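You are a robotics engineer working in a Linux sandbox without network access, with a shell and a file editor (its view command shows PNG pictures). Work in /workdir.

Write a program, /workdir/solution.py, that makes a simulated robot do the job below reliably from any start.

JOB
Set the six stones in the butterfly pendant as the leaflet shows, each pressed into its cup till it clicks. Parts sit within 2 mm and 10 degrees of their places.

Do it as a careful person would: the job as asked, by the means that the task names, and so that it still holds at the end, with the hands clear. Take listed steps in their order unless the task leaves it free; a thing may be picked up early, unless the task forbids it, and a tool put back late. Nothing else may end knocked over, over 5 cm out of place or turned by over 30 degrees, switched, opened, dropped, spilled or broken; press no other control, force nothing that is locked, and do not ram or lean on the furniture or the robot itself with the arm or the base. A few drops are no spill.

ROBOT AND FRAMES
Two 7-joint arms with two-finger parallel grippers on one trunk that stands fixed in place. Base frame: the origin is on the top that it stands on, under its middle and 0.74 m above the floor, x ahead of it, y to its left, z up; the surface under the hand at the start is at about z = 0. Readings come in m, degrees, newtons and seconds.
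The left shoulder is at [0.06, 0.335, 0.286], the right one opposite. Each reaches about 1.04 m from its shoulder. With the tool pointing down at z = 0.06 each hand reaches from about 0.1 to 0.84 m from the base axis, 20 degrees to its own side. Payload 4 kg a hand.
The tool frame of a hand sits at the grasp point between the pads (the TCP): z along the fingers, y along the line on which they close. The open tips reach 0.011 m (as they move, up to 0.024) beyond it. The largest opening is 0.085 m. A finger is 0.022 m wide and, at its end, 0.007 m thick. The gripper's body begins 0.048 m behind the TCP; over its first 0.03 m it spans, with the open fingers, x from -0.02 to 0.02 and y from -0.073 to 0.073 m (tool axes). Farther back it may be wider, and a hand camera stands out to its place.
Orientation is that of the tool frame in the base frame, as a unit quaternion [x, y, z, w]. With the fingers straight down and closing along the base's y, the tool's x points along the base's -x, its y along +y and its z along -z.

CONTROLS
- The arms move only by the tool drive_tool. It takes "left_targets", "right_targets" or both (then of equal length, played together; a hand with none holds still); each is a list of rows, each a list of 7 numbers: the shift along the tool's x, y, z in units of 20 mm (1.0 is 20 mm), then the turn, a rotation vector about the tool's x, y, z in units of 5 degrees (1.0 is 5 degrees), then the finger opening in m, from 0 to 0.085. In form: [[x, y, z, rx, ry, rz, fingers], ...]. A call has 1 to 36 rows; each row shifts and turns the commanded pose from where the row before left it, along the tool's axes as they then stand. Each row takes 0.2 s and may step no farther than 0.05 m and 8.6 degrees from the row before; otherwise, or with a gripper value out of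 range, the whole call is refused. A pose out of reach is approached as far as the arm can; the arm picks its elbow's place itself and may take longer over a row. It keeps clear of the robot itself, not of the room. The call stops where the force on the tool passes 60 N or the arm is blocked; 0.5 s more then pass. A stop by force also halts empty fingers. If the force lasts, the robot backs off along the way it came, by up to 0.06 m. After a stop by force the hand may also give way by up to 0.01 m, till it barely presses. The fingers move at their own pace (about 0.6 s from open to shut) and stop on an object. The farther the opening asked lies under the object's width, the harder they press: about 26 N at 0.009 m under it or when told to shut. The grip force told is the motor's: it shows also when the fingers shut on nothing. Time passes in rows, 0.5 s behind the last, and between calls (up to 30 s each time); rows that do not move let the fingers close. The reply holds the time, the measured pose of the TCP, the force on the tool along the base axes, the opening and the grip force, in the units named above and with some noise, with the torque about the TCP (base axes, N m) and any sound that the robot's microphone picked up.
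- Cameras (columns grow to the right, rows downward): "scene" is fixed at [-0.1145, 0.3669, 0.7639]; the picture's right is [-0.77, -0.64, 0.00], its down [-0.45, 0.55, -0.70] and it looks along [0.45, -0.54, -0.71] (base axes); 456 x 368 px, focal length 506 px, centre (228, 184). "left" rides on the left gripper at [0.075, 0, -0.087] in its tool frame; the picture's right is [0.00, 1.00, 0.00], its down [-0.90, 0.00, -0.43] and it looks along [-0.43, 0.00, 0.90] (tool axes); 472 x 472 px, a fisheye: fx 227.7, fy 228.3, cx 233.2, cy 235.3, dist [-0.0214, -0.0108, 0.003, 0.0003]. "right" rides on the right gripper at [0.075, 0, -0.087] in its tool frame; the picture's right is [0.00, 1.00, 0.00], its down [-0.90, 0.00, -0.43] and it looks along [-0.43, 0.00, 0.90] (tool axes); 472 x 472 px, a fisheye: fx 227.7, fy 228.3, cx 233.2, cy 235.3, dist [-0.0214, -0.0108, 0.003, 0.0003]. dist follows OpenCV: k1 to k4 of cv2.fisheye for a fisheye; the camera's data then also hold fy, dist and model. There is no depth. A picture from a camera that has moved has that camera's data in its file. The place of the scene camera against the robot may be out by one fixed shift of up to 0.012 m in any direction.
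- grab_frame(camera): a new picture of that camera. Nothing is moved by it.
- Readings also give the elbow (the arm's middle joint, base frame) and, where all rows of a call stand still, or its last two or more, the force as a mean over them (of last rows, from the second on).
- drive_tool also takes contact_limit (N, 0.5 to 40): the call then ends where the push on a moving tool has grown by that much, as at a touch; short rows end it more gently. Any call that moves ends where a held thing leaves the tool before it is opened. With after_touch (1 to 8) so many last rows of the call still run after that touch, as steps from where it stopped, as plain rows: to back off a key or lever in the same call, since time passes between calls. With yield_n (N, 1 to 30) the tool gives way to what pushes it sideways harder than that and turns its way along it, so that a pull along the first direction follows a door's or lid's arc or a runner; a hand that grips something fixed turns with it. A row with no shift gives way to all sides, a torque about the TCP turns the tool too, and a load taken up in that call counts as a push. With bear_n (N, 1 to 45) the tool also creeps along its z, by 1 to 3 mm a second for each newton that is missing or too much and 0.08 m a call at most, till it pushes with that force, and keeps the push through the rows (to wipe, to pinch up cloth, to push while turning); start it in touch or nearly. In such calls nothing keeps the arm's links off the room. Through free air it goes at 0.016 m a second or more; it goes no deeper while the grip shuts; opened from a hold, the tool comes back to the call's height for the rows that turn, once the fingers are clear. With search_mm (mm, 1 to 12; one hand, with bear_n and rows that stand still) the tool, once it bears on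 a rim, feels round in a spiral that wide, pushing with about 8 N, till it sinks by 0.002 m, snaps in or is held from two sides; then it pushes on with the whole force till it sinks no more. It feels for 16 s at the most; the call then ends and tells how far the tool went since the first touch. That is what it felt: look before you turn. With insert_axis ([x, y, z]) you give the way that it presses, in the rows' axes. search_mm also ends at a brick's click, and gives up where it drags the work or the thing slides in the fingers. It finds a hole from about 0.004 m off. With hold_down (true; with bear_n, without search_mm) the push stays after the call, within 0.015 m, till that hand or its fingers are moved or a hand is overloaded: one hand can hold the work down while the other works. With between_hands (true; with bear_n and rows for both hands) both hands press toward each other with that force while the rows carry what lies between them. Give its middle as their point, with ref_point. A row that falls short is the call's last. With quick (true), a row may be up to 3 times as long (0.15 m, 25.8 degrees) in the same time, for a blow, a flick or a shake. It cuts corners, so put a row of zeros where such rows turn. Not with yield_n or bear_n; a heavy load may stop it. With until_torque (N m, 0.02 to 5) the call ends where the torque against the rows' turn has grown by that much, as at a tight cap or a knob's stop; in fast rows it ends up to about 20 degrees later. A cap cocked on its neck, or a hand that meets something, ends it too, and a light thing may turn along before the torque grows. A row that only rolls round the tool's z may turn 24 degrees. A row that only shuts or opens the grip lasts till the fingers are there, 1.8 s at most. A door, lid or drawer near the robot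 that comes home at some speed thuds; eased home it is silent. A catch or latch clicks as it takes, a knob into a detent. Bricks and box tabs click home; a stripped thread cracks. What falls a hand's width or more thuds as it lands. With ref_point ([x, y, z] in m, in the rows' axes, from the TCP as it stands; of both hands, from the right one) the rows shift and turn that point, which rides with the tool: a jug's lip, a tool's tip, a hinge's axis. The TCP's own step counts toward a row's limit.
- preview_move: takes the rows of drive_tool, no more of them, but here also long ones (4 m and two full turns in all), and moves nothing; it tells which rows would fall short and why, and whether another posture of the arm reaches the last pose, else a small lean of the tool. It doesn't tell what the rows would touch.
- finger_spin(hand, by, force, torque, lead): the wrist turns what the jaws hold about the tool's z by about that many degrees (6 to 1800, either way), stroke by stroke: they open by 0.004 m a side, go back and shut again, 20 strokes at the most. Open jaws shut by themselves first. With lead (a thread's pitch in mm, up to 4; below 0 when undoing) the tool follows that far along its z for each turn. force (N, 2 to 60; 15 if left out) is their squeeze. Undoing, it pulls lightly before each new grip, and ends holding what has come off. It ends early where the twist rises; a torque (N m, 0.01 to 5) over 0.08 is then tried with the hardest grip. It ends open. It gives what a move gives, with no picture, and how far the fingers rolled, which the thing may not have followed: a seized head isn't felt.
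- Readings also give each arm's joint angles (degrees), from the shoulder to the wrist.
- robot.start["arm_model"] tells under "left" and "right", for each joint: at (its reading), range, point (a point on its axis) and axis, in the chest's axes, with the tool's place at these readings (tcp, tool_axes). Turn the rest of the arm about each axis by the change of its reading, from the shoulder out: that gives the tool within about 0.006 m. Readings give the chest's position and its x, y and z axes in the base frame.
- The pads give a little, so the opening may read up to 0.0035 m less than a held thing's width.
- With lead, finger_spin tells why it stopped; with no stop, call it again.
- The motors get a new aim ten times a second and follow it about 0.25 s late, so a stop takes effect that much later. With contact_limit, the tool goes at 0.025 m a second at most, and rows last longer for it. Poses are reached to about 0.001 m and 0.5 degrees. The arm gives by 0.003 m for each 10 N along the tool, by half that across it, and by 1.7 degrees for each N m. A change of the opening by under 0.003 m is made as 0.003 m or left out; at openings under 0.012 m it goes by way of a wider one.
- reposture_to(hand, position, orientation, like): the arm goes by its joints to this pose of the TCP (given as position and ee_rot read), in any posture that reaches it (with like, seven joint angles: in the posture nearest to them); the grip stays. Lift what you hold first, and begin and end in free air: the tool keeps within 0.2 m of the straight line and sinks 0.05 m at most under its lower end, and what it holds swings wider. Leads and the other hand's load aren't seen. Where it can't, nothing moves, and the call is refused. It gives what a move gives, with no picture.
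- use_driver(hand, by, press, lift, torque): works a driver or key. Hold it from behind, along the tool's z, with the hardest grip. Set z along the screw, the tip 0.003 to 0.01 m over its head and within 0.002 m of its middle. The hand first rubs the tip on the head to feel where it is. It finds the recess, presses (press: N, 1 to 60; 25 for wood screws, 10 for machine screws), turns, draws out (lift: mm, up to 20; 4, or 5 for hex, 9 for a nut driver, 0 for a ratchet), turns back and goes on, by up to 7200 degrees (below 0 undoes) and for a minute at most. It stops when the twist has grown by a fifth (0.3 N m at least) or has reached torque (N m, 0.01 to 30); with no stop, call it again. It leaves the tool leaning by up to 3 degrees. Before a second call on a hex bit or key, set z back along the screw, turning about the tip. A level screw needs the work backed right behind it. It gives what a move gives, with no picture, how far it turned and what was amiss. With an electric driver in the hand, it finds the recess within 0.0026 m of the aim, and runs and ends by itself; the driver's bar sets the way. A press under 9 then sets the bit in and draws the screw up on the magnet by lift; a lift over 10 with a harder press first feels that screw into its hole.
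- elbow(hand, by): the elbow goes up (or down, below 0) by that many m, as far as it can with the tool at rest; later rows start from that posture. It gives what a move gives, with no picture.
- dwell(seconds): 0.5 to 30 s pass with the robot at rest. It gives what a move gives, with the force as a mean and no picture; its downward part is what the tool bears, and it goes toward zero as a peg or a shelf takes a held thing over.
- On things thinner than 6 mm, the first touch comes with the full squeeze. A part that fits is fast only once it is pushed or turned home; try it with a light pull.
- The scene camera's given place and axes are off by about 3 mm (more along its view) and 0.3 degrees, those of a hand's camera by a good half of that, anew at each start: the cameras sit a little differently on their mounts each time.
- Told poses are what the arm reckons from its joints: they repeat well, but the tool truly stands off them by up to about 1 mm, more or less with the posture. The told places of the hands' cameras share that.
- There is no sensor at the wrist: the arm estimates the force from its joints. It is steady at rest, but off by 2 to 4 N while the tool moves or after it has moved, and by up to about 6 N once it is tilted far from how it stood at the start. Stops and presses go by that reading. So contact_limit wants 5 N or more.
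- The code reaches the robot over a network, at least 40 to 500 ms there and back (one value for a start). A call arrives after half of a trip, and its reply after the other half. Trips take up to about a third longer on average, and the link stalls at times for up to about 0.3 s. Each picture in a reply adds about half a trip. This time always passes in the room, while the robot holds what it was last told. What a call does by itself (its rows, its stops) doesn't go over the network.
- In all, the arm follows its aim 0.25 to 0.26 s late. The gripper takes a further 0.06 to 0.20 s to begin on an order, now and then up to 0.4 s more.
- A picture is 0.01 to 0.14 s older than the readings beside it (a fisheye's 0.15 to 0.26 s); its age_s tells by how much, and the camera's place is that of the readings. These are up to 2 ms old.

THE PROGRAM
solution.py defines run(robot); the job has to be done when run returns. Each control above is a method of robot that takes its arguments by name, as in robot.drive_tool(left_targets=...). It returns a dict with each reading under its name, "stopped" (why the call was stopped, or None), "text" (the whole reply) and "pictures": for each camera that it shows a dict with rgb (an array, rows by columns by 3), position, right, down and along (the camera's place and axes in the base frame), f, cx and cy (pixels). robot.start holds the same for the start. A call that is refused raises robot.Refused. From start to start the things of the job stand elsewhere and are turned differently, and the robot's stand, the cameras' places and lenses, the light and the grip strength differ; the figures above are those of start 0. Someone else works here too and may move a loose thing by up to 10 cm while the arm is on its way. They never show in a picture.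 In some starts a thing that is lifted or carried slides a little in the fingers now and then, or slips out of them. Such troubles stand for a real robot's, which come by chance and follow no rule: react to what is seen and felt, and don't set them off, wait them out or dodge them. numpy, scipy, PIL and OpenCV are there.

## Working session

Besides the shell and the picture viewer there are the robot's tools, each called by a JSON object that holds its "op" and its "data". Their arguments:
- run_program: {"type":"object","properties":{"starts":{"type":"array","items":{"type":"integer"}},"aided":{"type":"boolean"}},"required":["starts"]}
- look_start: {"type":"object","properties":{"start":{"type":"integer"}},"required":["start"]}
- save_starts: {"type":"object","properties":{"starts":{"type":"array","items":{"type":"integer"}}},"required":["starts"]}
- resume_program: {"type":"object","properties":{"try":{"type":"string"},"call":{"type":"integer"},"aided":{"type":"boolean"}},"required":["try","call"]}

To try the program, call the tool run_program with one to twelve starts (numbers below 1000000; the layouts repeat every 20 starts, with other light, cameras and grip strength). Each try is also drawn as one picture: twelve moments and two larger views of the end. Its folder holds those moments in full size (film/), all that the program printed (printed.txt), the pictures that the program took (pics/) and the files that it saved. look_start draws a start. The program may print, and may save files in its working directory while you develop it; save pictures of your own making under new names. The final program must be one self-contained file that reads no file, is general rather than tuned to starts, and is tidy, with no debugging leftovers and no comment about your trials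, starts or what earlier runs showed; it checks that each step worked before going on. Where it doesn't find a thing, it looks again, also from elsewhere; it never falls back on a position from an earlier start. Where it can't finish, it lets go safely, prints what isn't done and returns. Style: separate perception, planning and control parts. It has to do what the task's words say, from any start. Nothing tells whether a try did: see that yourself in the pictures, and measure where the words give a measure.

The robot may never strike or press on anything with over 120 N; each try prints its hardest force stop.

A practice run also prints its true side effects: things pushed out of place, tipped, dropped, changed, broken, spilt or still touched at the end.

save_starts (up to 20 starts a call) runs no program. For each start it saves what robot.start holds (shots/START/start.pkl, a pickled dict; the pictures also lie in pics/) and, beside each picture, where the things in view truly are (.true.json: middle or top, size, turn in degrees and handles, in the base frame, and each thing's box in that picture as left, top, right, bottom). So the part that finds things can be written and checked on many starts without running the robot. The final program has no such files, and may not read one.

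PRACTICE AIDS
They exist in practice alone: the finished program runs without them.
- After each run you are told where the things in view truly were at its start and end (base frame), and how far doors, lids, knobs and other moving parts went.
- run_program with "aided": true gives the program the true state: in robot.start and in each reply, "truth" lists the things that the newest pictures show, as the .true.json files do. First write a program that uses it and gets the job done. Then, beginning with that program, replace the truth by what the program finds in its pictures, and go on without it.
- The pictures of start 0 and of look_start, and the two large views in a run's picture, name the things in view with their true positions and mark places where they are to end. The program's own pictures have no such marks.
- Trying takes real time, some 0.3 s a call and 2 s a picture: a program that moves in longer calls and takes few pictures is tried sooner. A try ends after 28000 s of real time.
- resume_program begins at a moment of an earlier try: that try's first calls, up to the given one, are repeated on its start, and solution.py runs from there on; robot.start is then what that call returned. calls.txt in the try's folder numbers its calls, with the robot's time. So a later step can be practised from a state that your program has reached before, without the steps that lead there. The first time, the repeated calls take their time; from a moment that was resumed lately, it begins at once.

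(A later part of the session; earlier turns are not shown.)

```bash
cd /workdir; ls; wc -l src/*.py; cat build.py; cat src/a_model.py
```

```text
ba.py
ba2.py
base.py
build.py
cal.pkl
cal_left.pkl
cal_right.pkl
chroma.py
crops.py
ed.py
ex.py
geo.py
lab.py
mont.py
old
pics
runs
shots
snaps.py
solution.py
src
start0
t1.py
t10.py
t11.py
t12.py
t13.py
t14.py
t15.py
t16.py
t17.py
t18.py
t19.py
t2.py
t20.py
t21.py
t22.py
t23.py
t24.py
t25.py
t26.py
t27.py
t28.py
t29.py
t3.py
t30.py
t31.py
t4.py
t5.py
t6.py
t7.py
t8.py
t9.py
v
  322 src/a_model.py
  159 src/b_perc.py
  170 src/b_perc2.py
  167 src/b_perc3.py
  166 src/c_plan0.py
  162 src/c_plan1.py
  164 src/d_ctrl.py
   99 src/dev.py
  293 src/e_job.py
   27 src/x1.py
   12 src/x2.py
   33 src/x3.py
   14 src/x4.py
 1788 total
import sys
s=''.join(open(f'/workdir/src/{f}.py').read() for f in('a_model','b_perc','b_perc2','b_perc3','c_plan0','c_plan1','d_ctrl','e_job'))
for a in sys.argv[1:]: s+=open(f'/workdir/src/{a}.py').read()
open('/workdir/solution.py','w').write(s)
compile(s,'solution.py','exec')
"""Set the six stones in the butterfly pendant, in the leaflet's order, each pressed till it clicks.

Parts: models (what the things and the hand look like), perception (pictures to poses),
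planning (poses to moves), control (moves on the robot) and the job that joins them.
Lengths are in metres and angles in degrees, in the base frame unless said otherwise.
"""
from collections import Counter
from contextlib import suppress
from dataclasses import dataclass, field, replace
from functools import lru_cache
from itertools import chain, product
from operator import attrgetter, itemgetter

import cv2
import numpy as np
from scipy import ndimage, optimize
from scipy.spatial.transform import Rotation

# ======================================================================================
# Models
# ======================================================================================

UP = np.array([0.0, 0.0, 1.0])

BOARD_HALF, BOARD_TOP = np.array([0.100, 0.220]), 0.011
FELT_HALF = np.array([0.094, 0.214])
BLOCK_HALF, BLOCK_TOP = np.array([0.0467, 0.0577]), 0.027
BEVEL = 0.0008                       # the outlines of felt and block lie this far under their tops
BLOCK_AHEAD = 0.005                  # of the board's middle, towards the butterfly's head
RIM_TOP = 0.033                      # of the cups
CUP_FLOOR = 0.0303
CLICK_TRAVEL = 0.001                 # a stone rests this much over the floor till it clicks
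LEAFLET_WIDTH, LEAFLET_DEPTH, LEAFLET_HEIGHT, LEAFLET_RUN = 0.42, 0.20, 0.265, 0.125

STONE_HEIGHT, FOOT_HEIGHT, WALL_HEIGHT = 0.011, 0.0045, 0.0085
RADII = {"purple": (0.014, 0.006), "pearl": (0.006, 0.006), "pink": (0.009, 0.009), "teal": (0.012, 0.012)}
# The leaflet's steps in their order: the stone and its cup (towards the head, to the left).
CUPS = [("purple", (-0.0099, 0.0)), ("pearl", (0.0158, 0.0)),
        ("pink", (-0.0218, 0.0215)), ("pink", (-0.0218, -0.0215)),
        ("teal", (0.0091, 0.0269)), ("teal", (0.0091, -0.0269))]

# The workplace, from the block: odds and ends stand behind the leaflet's foot, a rack hangs over
# the bench, and a wall may be at either end.
CLUTTER_BEHIND, CLUTTER_TOP = 0.21, 0.10
RACK_BEHIND, RACK_UNDERSIDE = 0.085, 0.635
WALL_ASIDE = 0.63
# The robot's trunk and arm posts: x, y, radius and height.
POSTS = ((0, 0, 0.025, 1.0), (0, 0, 0.055, 0.13), (0.05, 0, 0.035, 0.13),
         (0.06, 0.33, 0.055, 0.35), (0.06, -0.33, 0.055, 0.35))

SIDE, OTHER = {"left": 1, "right": -1}, {"left": "right", "right": "left"}
UPPER_ARM, FOREARM, WRIST_TO_TCP = 0.4208, 0.3144, 0.3095
CAMERA_MOUNT = np.array([0.075, 0.0, -0.087])
WIDE_OPEN = 0.085
PAD_HALF_WIDTH = 0.011
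GRIP_SPARE, RELEASE_SPARE = 0.006, 0.004     # by which the fingers open wider than a stone


def unit(v):
    return v / np.maximum(np.linalg.norm(v, axis=-1, keepdims=True), 1e-12)


def wrapped(angle, period=360.0):
    return (angle + period / 2) % period - period / 2


def heading(v):
    return np.degrees(np.arctan2(v[..., 1], v[..., 0]))


def about_z(yaw):
    return Rotation.from_euler("z", yaw, degrees=True).as_matrix()


def tool_axes(yaw, pitch):
    """Axes (as columns) of a tool that points down and closes along a level line.

    At yaw 0 the camera is on the robot's side; a positive pitch lifts the camera."""
    yaw, pitch = np.broadcast_arrays(np.radians(yaw), np.radians(pitch))
    cy, sy, cp, sp = np.cos(yaw), np.sin(yaw), np.cos(pitch), np.sin(pitch)
    return np.stack([np.stack([-cy * cp, -sy, -cy * sp], -1),
                     np.stack([-sy * cp, cy, -sy * sp], -1),
                     np.stack([sp, 0 * sp, -cp], -1)], -2)


def pose_axes(pose):
    """Tool poses are arrays [x, y, z, yaw, pitch], single or stacked."""
    return tool_axes(pose[..., 3], pose[..., 4])


def shifted(pose, shift):
    return pose + np.append(shift, [0.0, 0.0])


def tip_reach(opening):
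    """How far the finger tips stand beyond the TCP; they swing back as they open."""
    link = 0.05715
    return 0.024 - link + np.sqrt(link ** 2 - (opening / 2 - 0.005) ** 2)


@dataclass
class Place:
    """A level frame on the bench."""
    origin: np.ndarray
    yaw: float

    def to_base(self, local):
        return np.asarray(local) @ about_z(self.yaw).T + self.origin

    def to_local(self, points):
        return (np.asarray(points) - self.origin) @ about_z(self.yaw)


@dataclass
class Stone:
    """Its axes (columns): the long axis, the short axis, and the way from foot to dome."""
    kind: str
    centre: np.ndarray
    axes: np.ndarray = field(default_factory=lambda: np.eye(3))

    @property
    def tilt(self):
        return np.degrees(np.arccos(np.clip(self.axes[2, 2], -1, 1)))

    @property
    def radii(self):
        return np.array(RADII[self.kind])

    @property
    def oval(self):
        return self.radii[0] != self.radii[1]

    @property
    def base(self):
        return self.centre[2] - resting_height(self.kind, self.axes)

    def seen_from(self, tcp, tool):
        return Stone(self.kind, (self.centre - tcp) @ tool, tool.T @ self.axes)

    def carried_to(self, tcp, tool):
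        return Stone(self.kind, tcp + tool @ self.centre, tool @ self.axes)

    def distance(self, points):
        local = (points - self.centre) @ self.axes
        scaled = np.linalg.norm(local[..., :2] / self.radii, axis=-1)
        slope = np.linalg.norm(local[..., :2] / self.radii ** 2, axis=-1) + 1e-9
        return corner_distance(np.stack([(scaled - 1) * (scaled + 1e-6) / slope,
                                         np.abs(local[..., 2]) - STONE_HEIGHT / 2], -1))


def stone_extent(kind, way):
    """How far a stone reaches from its middle along directions given in its own axes."""
    across, along = np.linalg.norm(way[..., :2] * RADII[kind], axis=-1), way[..., 2]
    dome = (WALL_HEIGHT - STONE_HEIGHT / 2) * along + np.hypot(across, (STONE_HEIGHT - WALL_HEIGHT) * along)
    return np.where(along > 0, dome, across - STONE_HEIGHT / 2 * along)


def resting_height(kind, axes):
    """How high a stone's middle lies over a level surface that it touches."""
    return stone_extent(kind, -axes[..., 2, :])


@lru_cache
def stone_facets(kind, spacing):
    """A stone's surface in small facets: their middles, their normals times their areas, and
    which of them belong to the coloured top and not to the silver foot."""
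    long, short = RADII[kind]
    arc = np.linspace(0, np.pi / 2, int(long / spacing) + 3)[1:]
    profile = np.array(
        [(share, 0) for share in np.linspace(0, 1, int(long / spacing) + 2)]
        + [(1, z) for z in np.linspace(0, FOOT_HEIGHT, int(FOOT_HEIGHT / spacing) + 2)[1:]]
        + [(1, z) for z in np.linspace(FOOT_HEIGHT, WALL_HEIGHT, int(FOOT_HEIGHT / spacing) + 2)[1:]]
        + list(zip(np.cos(arc), WALL_HEIGHT + (STONE_HEIGHT - WALL_HEIGHT) * np.sin(arc))))
    angle = np.linspace(0, 2 * np.pi, int(2 * (long + short) / spacing))
    mesh = np.stack(np.broadcast_arrays(profile[:, :1] * long * np.cos(angle), profile[:, :1] * short * np.sin(angle),
                                        profile[:, 1:] - STONE_HEIGHT / 2), -1)
    middles = ((mesh[1:, 1:] + mesh[1:, :-1] + mesh[:-1, 1:] + mesh[:-1, :-1]) / 4).reshape(-1, 3)
    areas = np.cross(mesh[1:, 1:] - mesh[:-1, :-1], mesh[1:, :-1] - mesh[:-1, 1:]).reshape(-1, 3) / 2
    return middles, areas, middles[:, 2] > FOOT_HEIGHT - STONE_HEIGHT / 2


def corner_distance(beyond):
    """Signed distance to a box, from how far a point lies beyond each pair of its faces."""
    return np.linalg.norm(np.maximum(beyond, 0), axis=-1) + np.minimum(beyond.max(-1), 0)


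@dataclass
class Bench:
    """What is known of the things on the bench."""
    block: Place
    leaflet: Place                   # middle of its front foot, x pointing behind it
    play: Place = field(default_factory=lambda: Place(np.zeros(3), 0.0))    # of the pendant on the block
    loose: list = field(default_factory=list)
    filled: list = field(default_factory=list)                              # numbers of cups
    idle: str = None                                                        # the hand that is parked

    @property
    def board(self):
        return Place(self.block.to_base([-BLOCK_AHEAD, 0, 0]), self.block.yaw)

    @property
    def pendant(self):
        return Place(self.block.to_base(self.play.origin), self.block.yaw + self.play.yaw)

    def stone_in_cup(self, cup):
        kind, place = CUPS[cup]
        return Stone(kind, self.pendant.to_base([*place, CUP_FLOOR + STONE_HEIGHT / 2]), about_z(self.pendant.yaw))

    def seated(self):
        return [self.stone_in_cup(cup) for cup in self.filled]

    def stones(self, but=None):
        return [stone for stone in self.loose if stone is not but] + self.seated()

    def without(self, stone):
        return replace(self, loose=[other for other in self.loose if other is not stone])

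    def due_cups(self):
        """The open cups of the leaflet's first step that isn't done."""
        cups = [cup for cup in range(len(CUPS)) if cup not in self.filled]
        return [cup for cup in cups if CUPS[cup][0] == CUPS[cups[0]][0]]

    def cup_holding(self, stone):
        """The cup, of those that are due, in which a stone stands; or None."""
        for cup in self.due_cups():
            seat = self.stone_in_cup(cup)
            lined_up = stone.tilt < 10 and (not stone.oval or abs(stone.axes[:, 0] @ seat.axes[:, 0]) > 0.99)
            if lined_up and np.linalg.norm((stone.centre - seat.centre) * [1, 1, 0.5]) < 0.0025:
                return cup
        return None

    def parking(self, hand):
        return np.array([*self.block.origin + [0.04, 0.44 * SIDE[hand], 0.24], 60.0 * SIDE[hand], 0])

    def on_block(self, points, margin=0.0):
        return (np.abs(self.block.to_local(points)[..., :2]) < BLOCK_HALF + margin).all(-1)

    def cup_distance(self, points):
        """Level distance to the nearest cup's opening."""
        level = points * [1, 1, 0] + UP * (CUP_FLOOR + STONE_HEIGHT / 2)
        return np.min([self.stone_in_cup(cup).distance(level) for cup in range(len(CUPS))], axis=0)

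    def slabs(self, pendant=True):
        """The board, the block and a box round the pendant: their places, half sizes and tops."""
        return ((self.board, BOARD_HALF, BOARD_TOP), (self.block, BLOCK_HALF, BLOCK_TOP),
                (self.block, BLOCK_HALF - 0.011, RIM_TOP))[:3 if pendant else 2]

    def floor(self, points):
        """Height of the level surface under these points."""
        height = np.zeros(np.shape(points)[:-1])
        for place, half, top in self.slabs():
            height = np.where((np.abs(place.to_local(points)[..., :2]) < half).all(-1), top, height)
        return height

    def ground_distance(self, points, pendant=True):
        distance = points[..., 2]
        for place, half, top in self.slabs(pendant):
            local = place.to_local(points)
            beyond = np.concatenate([np.abs(local[..., :2]) - half, local[..., 2:] - top], -1)
            distance = np.minimum(distance, corner_distance(beyond))
        return distance

    def leaflet_distance(self, points):
        x, y, z = np.moveaxis(self.leaflet.to_local(points), -1, 0)
        face = (z * LEAFLET_RUN - x * LEAFLET_HEIGHT) / np.hypot(LEAFLET_RUN, LEAFLET_HEIGHT)
        profile = np.maximum(np.maximum(face, x - LEAFLET_DEPTH), z - LEAFLET_HEIGHT)
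        return corner_distance(np.stack([profile, np.abs(y) - LEAFLET_WIDTH / 2 - 0.01], -1))

    def rack_distance(self, points):
        return corner_distance([self.block.origin[0] + RACK_BEHIND, RACK_UNDERSIDE] - points[..., ::2])

    def wall_distance(self, points):
        return WALL_ASIDE - np.abs(points[..., 1] - self.block.origin[1])

    def tall_distance(self, points):
        """Distance to the leaflet, to the things around the working space and to the robot's own parts."""
        x, _, z = np.moveaxis(points - self.block.origin, -1, 0)
        distance = np.minimum(self.leaflet_distance(points), self.wall_distance(points) - 0.05)
        distance = np.minimum(distance, corner_distance(np.stack([CLUTTER_BEHIND - x, z - CLUTTER_TOP], -1)))
        for px, py, radius, top in POSTS:
            beyond = np.stack([np.hypot(points[..., 0] - px, points[..., 1] - py) - radius, z - top], -1)
            distance = np.minimum(distance, corner_distance(beyond))
        if self.idle:
            x, y, z = np.moveaxis(points - self.parking(self.idle)[:3], -1, 0)
            distance = np.minimum(distance, corner_distance(np.stack([np.hypot(x, y) - 0.11, -0.02 - z], -1)))
        return distance

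    def distance(self, points, but=None):
        """Distance to everything but one stone; tall things count as a little nearer."""
        distance = np.minimum(self.ground_distance(points), self.tall_distance(points) - 0.004)
        for stone in self.stones(but):
            near = np.abs(points - stone.centre).max(-1) < 0.07
            distance[near] = np.minimum(distance[near], stone.distance(points[near]))
        return distance


@dataclass
class Arm:
    """What the planner knows of an arm: the pose that it is in, and poses that have gone wrong."""
    name: str
    aim: np.ndarray
    shunned: list = field(default_factory=list)


@lru_cache
def hand_spheres(opening):
    """The hand as spheres in the tool frame: their centres and radii."""
    tip, inner = tip_reach(opening), opening / 2
    rows = []
    for side in (-1, 1):
        for x in np.linspace(-PAD_HALF_WIDTH, PAD_HALF_WIDTH, 7):
            rows += [(x, side * y, tip, 0) for y in (inner, inner + 0.007)]
            rows.append((x, side * (inner + 0.014), tip - 0.007, 0))
        for x, back in product((-PAD_HALF_WIDTH, PAD_HALF_WIDTH), (0.004, 0.008, 0.014, 0.022, 0.032)):
            rows += [(x, side * y, tip - back, 0) for y in (inner, inner + 0.007)]
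        rows += [(0, side * (inner + 0.012), tip - 0.042, 0.019), (0, side * 0.035, -0.042, 0.021),
                 (0, side * 0.055, -0.055, 0.021), (0, side * 0.025, -0.068, 0.022),
                 (0, side * 0.045, -0.075, 0.022), (0.062, side * 0.03, -0.155, 0.03)]
    rows += [(0, 0, -0.105, 0.034), (0, 0, -0.13, 0.04), (0.08, 0, -0.099, 0.028), (0.05, 0, -0.1, 0.02)]
    rows += [(0, 0, z, 0.05) for z in (-0.17, -0.22, -0.27, -0.31)]
    rows = np.array(rows)
    return rows[:, :3], rows[:, 3]
```

```bash
cd /workdir; cat src/b_perc.py
```

```text
# ======================================================================================
# Perception
# ======================================================================================

def ramp(value, width):
    """Evidence from -1 to 1 that a value is above zero."""
    return np.clip(value / width, -1, 1)


def climb(score, start, steps, halvings):
    """Pattern search for the highest score; score takes a stack of parameter rows."""
    best, steps = np.array(start, float), np.array(steps, float)
    moves = np.eye(len(best))[steps > 0]
    for _ in range(12 * halvings):
        trials = best + np.concatenate([[0 * best], moves, -moves]) * steps
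        scores = score(trials)
        ahead, behind = np.split(scores[1:], 2)
        slope = (ahead - behind) @ moves
        joint = best + np.outer((0.5, 1, 2), slope / max(np.abs(slope).max(), 1e-12)) * steps
        trials, scores = np.concatenate([trials, joint]), np.concatenate([scores, score(joint)])
        best = trials[scores.argmax()]
        if scores.argmax() == 0:
            steps, halvings = steps / 2, halvings - 1
            if halvings == 0:
                break
    return best, scores.max()


K1, K2, K3, K4, K5, K6 = 3, 0.2, 0.06, 0.6, 7, 1
class View:
    """A picture with its camera, and what each pixel looks like."""

    def __init__(self, picture, tcp=None, tool=None, opening=WIDE_OPEN):
        self.lens, self.tcp, self.tool = picture, tcp, tool
        self.eye = np.array(picture["position"], float)
        left, _, right = np.linalg.svd(np.array([picture["right"], picture["down"], picture["along"]], float))
        self.axes = self.told_axes = left @ right
        self.seen = self.open_field(opening)
        self.looks = self.classify(np.asarray(picture["rgb"], np.float32))

    def remount(self, mount):
        """Place a hand's camera by its mount: a place in the tool frame and a small turn."""
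        self.eye = self.tcp + self.tool @ mount[:3]
        self.axes = Rotation.from_rotvec(mount[3:]).as_matrix() @ self.told_axes
        return self

    def project(self, points):
        x, y, z = np.moveaxis((points - self.eye).astype(np.float32) @ self.axes.T.astype(np.float32), -1, 0)
        if "dist" in self.lens:
            across = np.sqrt(x * x + y * y) + 1e-9
            angle = np.arctan2(across, z)
            scale = angle * self.distortion(angle) / across
        else:
            scale = 1 / np.maximum(z, 1e-3)
        return (self.lens["cx"] + self.lens["f"] * scale * x,
                self.lens["cy"] + self.lens.get("fy", self.lens["f"]) * scale * y)

    def rays(self, column, row):
        """Directions of these pixels of a hand's camera, in the camera's axes."""
        x, y = (column - self.lens["cx"]) / self.lens["f"], (row - self.lens["cy"]) / self.lens["fy"]
        angle = radius = np.hypot(x, y) + 1e-9
        for _ in range(8):
            angle = radius / self.distortion(angle)
        return np.stack([np.sin(angle) * x / radius, np.sin(angle) * y / radius, np.cos(angle)], -1)

    def distortion(self, angle):
        k1, k2, k3, k4 = (float(k) for k in self.lens["dist"])
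        square = angle * angle
        return 1 + square * (k1 + square * (k2 + square * (k3 + square * k4)))

    def sample(self, name, points):
        """One of the looks at these points of the room; 0 where they are not seen."""
        column, row = (np.reshape(v, (-1, v.shape[-1])).astype(np.float32) for v in self.project(points))
        return cv2.remap(self.looks[name], column, row, cv2.INTER_LINEAR).reshape(points.shape[:-1])

    def blank_fixtures(self, bench):
        """Blank what the leaflet and the robot hide, and what only looks pale because it is a fixture."""
        height, width = self.seen.shape
        row, column = np.mgrid[1.5:height:4, 1.5:width:4]
        rays = self.rays(column, row) @ self.axes

        def at(level):
            return self.eye + rays * ((level - self.eye[2]) / np.minimum(rays[..., 2:], -0.01))

        def enlarged(values):
            return cv2.resize(np.float32(values), (width, height))

        hidden = np.any([bench.tall_distance(at(level)) < 0.004 for level in np.arange(0.015, 0.15, 0.02)], axis=0)
        block = bench.on_block(at(BOARD_TOP), 0.002) | bench.on_block(at(BLOCK_TOP), 0.002)
        fixture = block | (bench.tall_distance(at(0)) < 0.006)
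        self.looks.update(self.classify_on_block(bench, enlarged(bench.cup_distance(at(CUP_FLOOR))),
                                                 enlarged(bench.on_block(at(BLOCK_TOP))) > 0.9))
        for names, blank in ((list(self.looks), hidden), (("pale", "grey", "pure"), fixture),
                             (("cream", "silver"), ~block)):
            self.looks.update({name: self.looks[name] * enlarged(~blank) for name in names})
        return self

    def classify_on_block(self, bench, from_cups, on_block):
        """Evidence for the pearl's top and foot on the block: lighter than its wood, and warmer than the pendant."""
        hue, rose, light = (self.looks[name] for name in ("hue", "rose", "light"))
        unclipped = self.lens["rgb"].max(-1) < 250
        plain = (self.looks["tint"] < 0) & unclipped
        pendant, wood = plain & (from_cups < 0), plain & on_block & (from_cups > 0.006)
        if min(pendant.sum(), wood.sum()) < 100 or np.linalg.norm(self.eye - bench.block.origin) > 0.26:
            return {"cream": 0 * hue, "silver": 0 * hue}
        warmer = np.median(hue[pendant]) - hue
        lighter = light - np.median(light[wood]) - K1 * (rose - np.median(rose[pendant]))
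        lit = np.minimum(ramp(lighter - K2, 0.2), ramp(0.2 - np.abs(warmer - 0.1), 0.05))
        warm, off_pendant = ramp(warmer - K3, 0.04) * unclipped, from_cups > 0.006
        cream = np.minimum(lit, np.where(off_pendant, np.maximum(warm, K4), warm))
        return {"cream": ndimage.grey_closing(ndimage.grey_opening(cream, 2), K5),
                "silver": np.where(off_pendant, np.minimum(lit, np.maximum(-warm, K4)), -K6 * np.abs(np.minimum(lit, 0)))}

    def open_field(self, opening):
        """The pixels that show the room: within the lens's circle and past the fingers."""
        seen = np.ones(self.lens["rgb"].shape[:2], np.uint8)
        if self.tool is None:
            return seen
        row, column = np.indices(seen.shape)
        seen[np.hypot(column - self.lens["cx"], row - self.lens["cy"]) > 1.05 * self.lens["f"]] = 0
        seen[row > self.lens["cy"] + 0.42 * self.lens["f"]] = 0
        tip, inner = tip_reach(opening), opening / 2
        sections = ((0.011, inner, inner + 0.007, tip), (0.011, inner, inner + 0.015, tip - 0.007),
                    (0.012, inner, inner + 0.016, tip - 0.034), (0.02, inner - 0.014, inner + 0.03, tip - 0.045),
                    (0.02, 0.0, inner + 0.04, -0.06))
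        for side, pair in product((-1, 1), zip(sections, sections[1:])):
            corners = np.array([(x, side * y, z) for half, near, far, z in pair
                                for x in (-half, half) for y in (near, far)])
            outline = np.stack(self.project(self.tcp + corners @ self.tool.T), -1)
            cv2.fillConvexPoly(seen, cv2.convexHull(outline.round().astype(np.int32)), 0)
        return cv2.erode(seen, np.ones((7, 7), np.uint8))

    def classify(self, rgb):
        """Evidence for each material. Hues are told against the bench's wood, which cancels the cast."""
        red, green, blue = np.moveaxis(np.log(cv2.GaussianBlur(rgb, (0, 0), 0.6) + 4), -1, 0)
        cool, rose = -0.47 * red - 0.41 * green + 0.88 * blue, 0.88 * red - 1.35 * green + 0.47 * blue
        light = (red + green + blue) / 3
        wood = (self.seen > 0) & (cool < -0.26) & (np.abs(rose) < 0.2) & (light > 4)
        cool -= np.median(cool[wood]) if wood.sum() > 500 else -0.36
        rose -= np.median(rose[wood]) if wood.sum() > 500 else 0.03
        sheen = np.clip(np.where(cool < 0.2, cool, 0) * 400 + 128, 0, 255).astype(np.uint8)
        paler = cool - (cv2.medianBlur(sheen, 61).astype(np.float32) - 128) / 400
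        level = cv2.medianBlur((np.clip(light + 0.75 * (cool > 0.48), 0, 6) * 40).astype(np.uint8), 61) / 40
        plain = ramp(0.14 - np.abs(rose), 0.05)
        wood = np.minimum(ramp(0.14 - cool, 0.05), plain)
        felt = np.minimum(ramp(cool - 0.48, 0.08), ramp(0.22 - np.abs(rose), 0.05))
        pure = (ndimage.maximum_filter(wood, 7) < 0.9) | (ndimage.maximum_filter(felt, 7) < 0.9)
        pale = np.minimum(np.minimum(ramp(paler - 0.09, 0.06), ramp(0.48 - cool, 0.08)), plain)
        looks = {"wood": wood, "felt": felt, "pale": np.where(pure, pale, np.minimum(pale, 0)),
                 "teal": ramp(-rose - 0.24, 0.12),
                 "pink": np.minimum(ramp(rose - 0.22, 0.1), ramp(0.85 - cool - 0.85 * rose, 0.08)),
                 "purple": np.minimum(ramp(rose - 0.21, 0.1), ramp(cool - 0.95 * rose, 0.08)),
                 "tint": ramp(np.abs(rose) - 0.22, 0.1),
                 "grey": ramp(paler - 0.15 * (light - level) - 0.23, 0.06) * (paler > 0.14) * (cool < 0.45) * pure,
                 "hue": cool, "rose": rose, "cool": np.where(cool < 0.4, paler, cool), "pure": pure & (plain > -1),
                 "light": light, "warmth": rgb[..., 0] - rgb[..., 2], "seen": 1}
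        return {name: (look * self.seen).astype(np.float32) for name, look in looks.items()}
```

```bash
cd /workdir; cat src/b_perc2.py src/b_perc3.py
```

```text
def grid(xs, ys, z=0.0):
    return np.stack(np.broadcast_arrays(np.asarray(xs)[:, None], np.asarray(ys)[None, :], z), -1)


def scattered(half_x, half_y, count, z=0.0):
    """Points strewn evenly over a rectangle, no two of them in one row or column."""
    shares = np.arange(count)[:, None] * [0.7548777, 0.5698403] % 1
    return np.column_stack([(2 * shares - 1) * [half_x, half_y], np.full(count, z)])


def placed(trials, local):
    """Local points as they stand in the room for each trial row of x, y and yaw."""
    turned = local @ np.swapaxes(about_z(trials[:, 2]), -1, -2)
    return turned + (trials * [1, 1, 0])[:, None]


def pooled(views, name, points):
    """The mean of a look over the views that see each point."""
    seen = sum(view.sample("seen", points) for view in views)
    return sum(view.sample(name, points) for view in views) / np.maximum(seen, 1)


def find_felt(views):
    """A first, rough middle of the board from far pictures, or None."""
    cell = 0.005
    points = grid(np.arange(0.05, 0.7, cell), np.arange(-0.6, 0.6, cell), BOARD_TOP)
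    felt = np.max([view.sample("felt", points) for view in views], axis=0) > 0
    labels, count = ndimage.label(ndimage.binary_opening(felt, iterations=2))
    areas = np.bincount(labels.ravel(), minlength=2)[1:] * cell ** 2
    if count == 0 or areas.max() < BOARD_HALF.prod():
        return None
    patch = points[labels == 1 + areas.argmax()]
    return (patch.min(0) + patch.max(0)) / 2 * [1, 1, 0]


def felt_match(views, trials):
    """How well the felt shows where it should for each trial place of the block, from -1 to 1."""
    flat = scattered(0.12, 0.24, 1200, BOARD_TOP)
    on_block = (np.abs(flat[:, :2]) < BLOCK_HALF).all(-1)
    sign = np.where((np.abs(flat[:, :2] + [BLOCK_AHEAD, 0]) < FELT_HALF).all(-1) & ~on_block, 1.0, -1.0)
    flat[on_block, 2] = BLOCK_TOP
    points = placed(trials, flat)
    return pooled(views, "felt", points) @ sign / np.maximum(pooled(views, "seen", points).sum(-1), 600)


def find_block(views, near):
    """The block's place to a few millimetres, from the felt around it; None if that isn't there."""
    shifts = np.arange(-0.12, 0.121, 0.03)
    trials = np.array(list(product(near[0] + shifts, near[1] + shifts, np.arange(-90, 90, 12))))
    start = trials[felt_match(views, trials).argmax()]
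    (x, y, yaw), match = climb(lambda rows: felt_match(views, rows), start, (0.012, 0.012, 4), 5)
    return Place(np.array([x, y, 0]), yaw) if match > 0.7 else None


def find_edges(view, block, span):
    """Points on the block's and the felt's outlines, and how many were looked for.

    Each is a row of its ray and of its line's outward normal (x, y), offset along that, and height."""
    across = np.linspace(-span, span, 81)
    eye = block.to_local(view.eye)
    found, sought = [], 0
    for (half, height, middle, sign), normal in product(
            ((BLOCK_HALF, BLOCK_TOP - BEVEL, 0.0, -1), (FELT_HALF, BOARD_TOP - BEVEL, -BLOCK_AHEAD, 1)),
            np.array([(1.0, 0, 0), (-1, 0, 0), (0, 1, 0), (0, -1, 0)])):
        tangent = np.cross(UP, normal)
        offset, length = np.abs(normal[:2]) @ half + middle * normal[0], np.abs(tangent[:2]) @ half
        if sign < 0 and eye @ normal > offset - 0.003:
            continue
        stations = (np.linspace(0.007 - length, length - 0.007, 24)[:, None] * tangent
                    + normal * offset + UP * height + middle * np.abs(tangent * [1, 0, 0]))
        points = block.to_base(stations[:, None] + across[:, None] * normal)
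        rise = np.clip(sign * ndimage.gaussian_filter1d(view.sample("warmth", points), 3, order=1), 0, None)
        peak = rise.argmax(1)
        weights = np.clip(rise - 0.4 * rise.max(1, keepdims=True), 0, None) + 1e-9
        weights *= np.abs(np.arange(len(across)) - peak[:, None]) < 20
        edge = stations + normal * (weights @ across / weights.sum(1))[:, None]
        beside = block.to_base(edge[:, None] + np.array([-0.003, 0.003])[:, None] * normal * sign)
        felt = view.sample("felt", beside)
        seen = view.sample("seen", points).min(1) > 0.99
        good = (seen & (np.abs(peak - 40) < 32) & (felt[:, 0] > 0.5) & (felt[:, 1] < -0.5)
                & (view.sample("tint", beside).max(1) < 0))
        sought += seen.sum()
        rays = view.rays(*view.project(block.to_base(edge[good])))
        found.append(np.column_stack([rays, np.tile([*normal[:2], offset, height], (len(rays), 1))]))
    return np.concatenate(found), sought


def fit_block(views, block, mount=None):
    """Fit the outlines to the views. Given the camera's mount, that is fitted along with them.

    Returns the block's place and the mount, or None if the outlines aren't where they were expected."""
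    fitted = expected = np.array([*block.origin[:2], np.radians(block.yaw), 0, 0, *([] if mount is None else mount)])
    spread = np.array([0.001, 0.001, 0.02] + [0.002] * 5 + [0.004] * 3)[:len(expected)]

    def misses(values):
        place, parts = Place(np.array([*values[:2], 0]), np.degrees(values[2])), []
        for view, found in zip(views, edges):
            if mount is not None:
                view.remount(values[5:])
            rays, (normal, offset, height) = found[:, :3] @ view.axes, (found[:, 3:5], found[:, 5], found[:, 6])
            length = (height - view.eye[2]) / rays[:, 2]
            hit = place.to_local(view.eye + rays * length[:, None])[:, :2]
            bleed = np.where(height > BOARD_TOP, values[3], values[4])
            parts.append((((hit * normal).sum(1) - offset) / length - bleed) / 0.001)
        return np.concatenate([*parts, (values - expected) / spread])

    for span in (0.008, 0.004, 0.004):
        edges, sought = zip(*(find_edges(view, block, span) for view in views))
        share = sum(map(len, edges)) / max(sum(sought), 30)
        if share < 0.45:
            return None
        fitted = optimize.least_squares(misses, fitted, loss="soft_l1", x_scale=0.001).x
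        block = Place(np.array([*fitted[:2], 0]), np.degrees(fitted[2]))
        scatter = np.median(np.abs(misses(fitted)))
    fit_block.last = (fitted, round(float(scatter),2), [len(e) for e in edges], round(float(share),2))
    return (block, None if mount is None else fitted[5:]) if scatter < 2.5 else None


def find_leaflet(views, block):
    """The leaflet's place, from its pale face rising off the wood behind the board."""
    flat = scattered(0.024, 0.27, 700)
    on_face = (flat[:, 0] > 0) & (np.abs(flat[:, 1]) < LEAFLET_WIDTH / 2)
    flat[on_face, 2] = flat[on_face, 0] * LEAFLET_HEIGHT / LEAFLET_RUN
    sign = np.where(on_face, -1.0, np.where(flat[:, 0] > 0, 1.0, 0.5))

    def score(trials):
        points = placed(trials, flat)
        return np.maximum(pooled(views, "wood", points), pooled(views, "felt", points)) @ sign / len(flat)

    x, y, _ = block.origin
    trials = np.array(list(product(x + np.arange(0.08, 0.28, 0.012), y + np.arange(-0.24, 0.25, 0.04),
                                   np.arange(-30, 31, 5))))
    (x, y, yaw), match = climb(score, trials[score(trials).argmax()], (0.006, 0.02, 2), 4)
    find_leaflet.last = match
    return Place(np.array([x, y, 0]), yaw) if match > 0.25 else None


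def fit_pendant(views, block, filled=()):
    """The pendant's place on the block, from the bright ridges of its rims, and how well they show."""
    ridge, outward = [], []
    for kind, cup in CUPS:
        angle = np.linspace(0, 2 * np.pi, int(5000 * sum(RADII[kind])), endpoint=False)
        circle = np.stack([np.cos(angle), np.sin(angle), 0 * angle], -1)
        radii = np.array([*RADII[kind], 1]) + 0.0016
        ridge.append(circle * radii + [*cup, RIM_TOP])
        outward.append(unit(circle / radii))
    ridge, outward = np.concatenate(ridge), np.concatenate(outward)
    shown = []
    for view in views:
        sight = block.to_local(view.eye) - ridge
        higher = ridge + sight / sight[:, 2:] * 0.006
        free = view.sample("seen", block.to_base(ridge)[None])[0] > 0.99
        for kind, cup in (CUPS[step] for step in filled):
            free &= np.linalg.norm((higher[:, :2] - cup) / (np.array(RADII[kind]) + 0.001), axis=1) > 1
        shown.append(free)

    def score(trials):
        total = 0
        for view, free in zip(views, shown):
            inner, top, outer = (view.sample("light", placed(trials, ridge + outward * way))
                                 for way in (-0.0011, 0, 0.0011))
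            total += (np.tanh((top - inner) / 0.25) + np.tanh((top - outer) / 0.25)) @ free
        return total / max(2 * np.sum(shown), 1)

    shifts = np.linspace(-0.0016, 0.0016, 5)
    trials = np.array(list(product(shifts, shifts, np.linspace(-4, 4, 5)))) + [*block.origin[:2], block.yaw]
    (x, y, yaw), match = climb(score, trials[score(trials).argmax()], (0.0004, 0.0004, 1), 4)
    return Place(block.to_local([x, y, 0]), yaw - block.yaw), match


def stone_evidence(views, kind, centres, axes, spacing, on_wood):
    """How much of the views (in square millimetres each) a stone explains in each of these poses.

    The foot is a mirror and the pearl nearly so: they look pale where they show the ceiling."""
    middles, areas, top = stone_facets(kind, spacing)
    turned = np.swapaxes(axes, -1, -2)
    points, areas = middles @ turned + centres[:, None], areas @ turned * 1e6
    normals, total = unit(areas), 0
    sunk = (centres[:, 2:] > BLOCK_TOP + 0.007) & (points[..., 2] < RIM_TOP + SH)
    for view in views:
        sight = unit(view.eye - centres)[:, None]
        facing = (normals * sight).sum(-1)
        rise = 2 * facing * normals[..., 2] - sight[..., 2]
        skyward = np.clip(0.5 + 2 * rise, 0, 1)
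        if kind == "pearl":
            cool = view.sample("cool", points)
            if on_wood:
                expected = np.where(top, 0.125 + 0.1 * rise, 0.14 + 0.135 * rise)
            else:
                expected = np.where(top, 0.23, 0.52 - 0.24 * skyward)
            as_ground = np.minimum(np.minimum(np.abs(cool), np.clip(0.64 - cool, 0, None)), PC)
            look = (as_ground ** 2 - np.minimum(np.abs(cool - expected), PC) ** 2) / PC ** 2
            look = look * view.sample("pure", points) + PG * view.sample("grey", points) * np.where(top, -1, 1)
            look += np.where(top, view.sample("cream", points), 0)
        else:
            look = np.where(top, view.sample(kind, points), FW * view.sample("pale", points) * skyward)
        look += np.where(top, 0, FW * view.sample("silver", points) * skyward)
        look = np.where(sunk, np.maximum(look, 0) * SW, look)
        total += (look * np.maximum((areas * sight).sum(-1), 0)).sum(-1)
    return total / len(views)


PG, PC, FW, SW, SH = 0.3, 0.18, 0.7, 0.5, 0.001


def stone_axes(lean, tilt, spin):
    """Axes of a stone that is spun about its own axis and tilted towards a heading."""
    return Rotation.from_euler("ZYZ", np.stack([lean, tilt, spin], -1), degrees=True).as_matrix()


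def refine_stone(views, bench, stone, steps, spacing, halvings):
    """Shift and turn a stone by such steps (x, y, z; degrees about them) to fit the views.

    Where its height is free, it has to stay in touch with what it lies on."""
    on_wood = stone.base < BOARD_TOP / 2
    lowest = CUP_FLOOR if bench.cup_distance(stone.centre) < 0.004 else 0.0

    def poses(trials):
        return trials[:, :3], Rotation.from_rotvec(trials[:, 3:], degrees=True).as_matrix() @ stone.axes

    def score(trials):
        centres, axes = poses(trials)
        value = stone_evidence(views, stone.kind, centres, axes, spacing, on_wood)
        if steps[2] > 0:
            points = stone_facets(stone.kind, 0.002)[0] @ np.swapaxes(axes, -1, -2) + centres[:, None]
            afloat = np.min([bench.ground_distance(points)] + [seated.distance(points) for seated in bench.seated()], 0)
            sunk = np.maximum(-bench.ground_distance(points, pendant=False), lowest - points[..., 2])
            value -= 50 * face_area(stone.kind) * np.clip(np.maximum(afloat.min(-1), sunk.max(-1)) - 0.0005, 0, None)
        return value

    best, value = climb(score, [*stone.centre, 0, 0, 0], steps, halvings)
    centres, axes = poses(best[None])
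    return value, Stone(stone.kind, centres[0], axes[0])


def face_area(kind):
    return np.pi * np.prod(RADII[kind]) * 1e6


def fit_stone(views, bench, kind, near):
    """The evidence for a stone of this kind near a point, and the pose that explains the views best.

    On open ground it stands, lies on its side or is upside down; by a step or a stone it may lean."""
    oval = Stone(kind, near).oval
    levels = np.unique(bench.floor(near + scattered(1, 1, 100) * max(RADII[kind])))
    if levels[-1] == RIM_TOP:
        levels = np.union1d(levels, [CUP_FLOOR, CUP_FLOOR if bench.cup_distance(near) < 0.004 else BLOCK_TOP,
                                     CUP_FLOOR + STONE_HEIGHT * bool(bench.filled)])
    propped = len(levels) > 1 or any(0.008 < np.linalg.norm(other.centre - near) < max(RADII[kind]) + other.radii[0]
                                     for other in bench.stones())
    shifts = grid(*[np.linspace(-0.006, 0.006, 5)] * 2).reshape(-1, 3)

    def best_of(leans, tilts, spins, level, free):
        rough = []
        for axes in stone_axes(*np.array(list(product(leans, tilts, spins)), float).T):
            centres = shifts + [*near[:2], level + resting_height(kind, axes)]
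            scores = stone_evidence(views, kind, centres, axes[None], 0.002, level == 0)
            rough.append((scores.max(), Stone(kind, centres[scores.argmax()], axes)))
        steps = np.array([0.001, 0.001, 0.001 * free, 6 * free, 6 * free, 6 * (len(leans) > 1)])
        closer = [refine_stone(views, bench, stone, steps, 0.002, 2)
                  for _, stone in sorted(rough, key=itemgetter(0))[-4:]]
        return max(closer, key=itemgetter(0)) + (steps, 0.94 if free else 1)

    compass = range(0, 360, 30)
    options = [best_of(compass if tilt == 90 else compass[:6 if oval else 1], [tilt], [90], level, False)
               for level, tilt in product(levels, (0, 90, 180))]
    if propped:
        options.append(best_of(compass, (25, 55, 135), (0, 45, 90, 135) if oval else [0],
                               RIM_TOP if levels[-1] >= RIM_TOP else levels[0], True))
    finals = []
    for _, stone, steps, trust in sorted(options, key=itemgetter(0))[-3:]:
        value, stone = refine_stone(views, bench, stone, steps / 3, 0.001, 3)
        finals.append((value * trust, stone))
    fit_stone.last = finals
    return max(finals, key=itemgetter(0))


def identify(views, bench, kinds, near):
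    """The stone of one of these kinds that lies near a point, or None."""
    views = [view for view in views if view.sample("seen", near[None, None]) > 0.99]
    views = sorted(views, key=lambda view: np.linalg.norm(view.eye - near))[:4]
    fits = [fit_stone(views, bench, kind, near) for kind in kinds] if views else []
    fits = [(value, stone) for value, stone in fits if stone.distance(near * [1, 1, 0] + UP * stone.centre[2]) < 0.003]
    if not fits:
        return None
    value, stone = max(fits, key=itemgetter(0))
    least = 0.2 if stone.tilt > 135 else 0.05
    if stone.kind == "pearl":
        least = 0.25 if stone.base > BLOCK_TOP - 0.004 else 0.4
    identify.last = value / face_area(stone.kind)
    return stone if value > least * face_area(stone.kind) else None


def cup_is_empty(views, bench, cup):
    """Whether all views speak clearly against a stone in this cup."""
    seat = bench.stone_in_cup(cup)
    return all(stone_evidence([view], seat.kind, seat.centre[None], seat.axes[None], 0.001, False)[0]
               < -0.6 * face_area(seat.kind) for view in views)


def spot_stones(views, bench, middle, reach):
    """The loose stones that the views show within this reach of a point."""
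    cell = 0.0015
    span = np.arange(-reach - 0.03, reach + 0.03, cell)
    xs = middle[0] + span
    points = grid(xs[(xs > -0.1) & (xs < bench.block.origin[0] + CLUTTER_BEHIND)], middle[1] + span)
    points[..., 2] = bench.floor(points) + 0.008
    searched = bench.tall_distance(points) > 0.003
    for stone in bench.seated():
        searched &= stone.distance(points) > 0.001
    within = np.linalg.norm((points - middle)[..., :2], axis=-1) < reach
    ring = np.hypot(*np.indices((33, 33)) - 16)
    ring = ((ring > 13) & (ring < 16.5)).astype(np.float32)
    kinds = {kind for cup, (kind, _) in enumerate(CUPS) if cup not in bench.filled}
    stones = []
    looks = {kind: [kind] for kind in ("teal", "purple", "pink") if kind in kinds} | {"pale": sorted(kinds), "silver": sorted(kinds)}
    for look, candidates in (looks | ({"cream": ["pearl"]} if "pearl" in kinds else {})).items():
        strength = np.zeros(points.shape[:2], np.float32)
        for view in views:
            patch = cv2.morphologyEx(view.sample(look, points), cv2.MORPH_OPEN, np.ones((3, 3), np.uint8))
            patch = cv2.GaussianBlur(np.maximum(patch, 0) * searched, (0, 0), 0.004 / cell)
            if look == "pale":
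                ground = np.maximum(view.sample("wood", points), view.sample("felt", points))
                patch *= cv2.filter2D(ground, -1, ring / ring.sum()) > 0.1
            strength = np.maximum(strength, patch)
        peaks = np.argwhere((strength == ndimage.maximum_filter(strength, 13)) & (strength > 0.17) & within)
        for peak in sorted(map(tuple, peaks), key=lambda peak: -strength[peak])[:10]:
            if all(other.distance(points[peak]) > 0.003 for other in stones):
                stone = identify(views, bench, candidates, points[peak])
                spot_stones.log.append((look, points[peak].round(3).tolist(), round(float(strength[peak]), 2), stone and stone.kind, round(float(identify.last), 2)))
                if stone and all(other.distance(stone.centre) > 0.002 for other in stones + bench.seated()):
                    stones.append(stone)
    return stones
spot_stones.log = []
identify.last = 0
```

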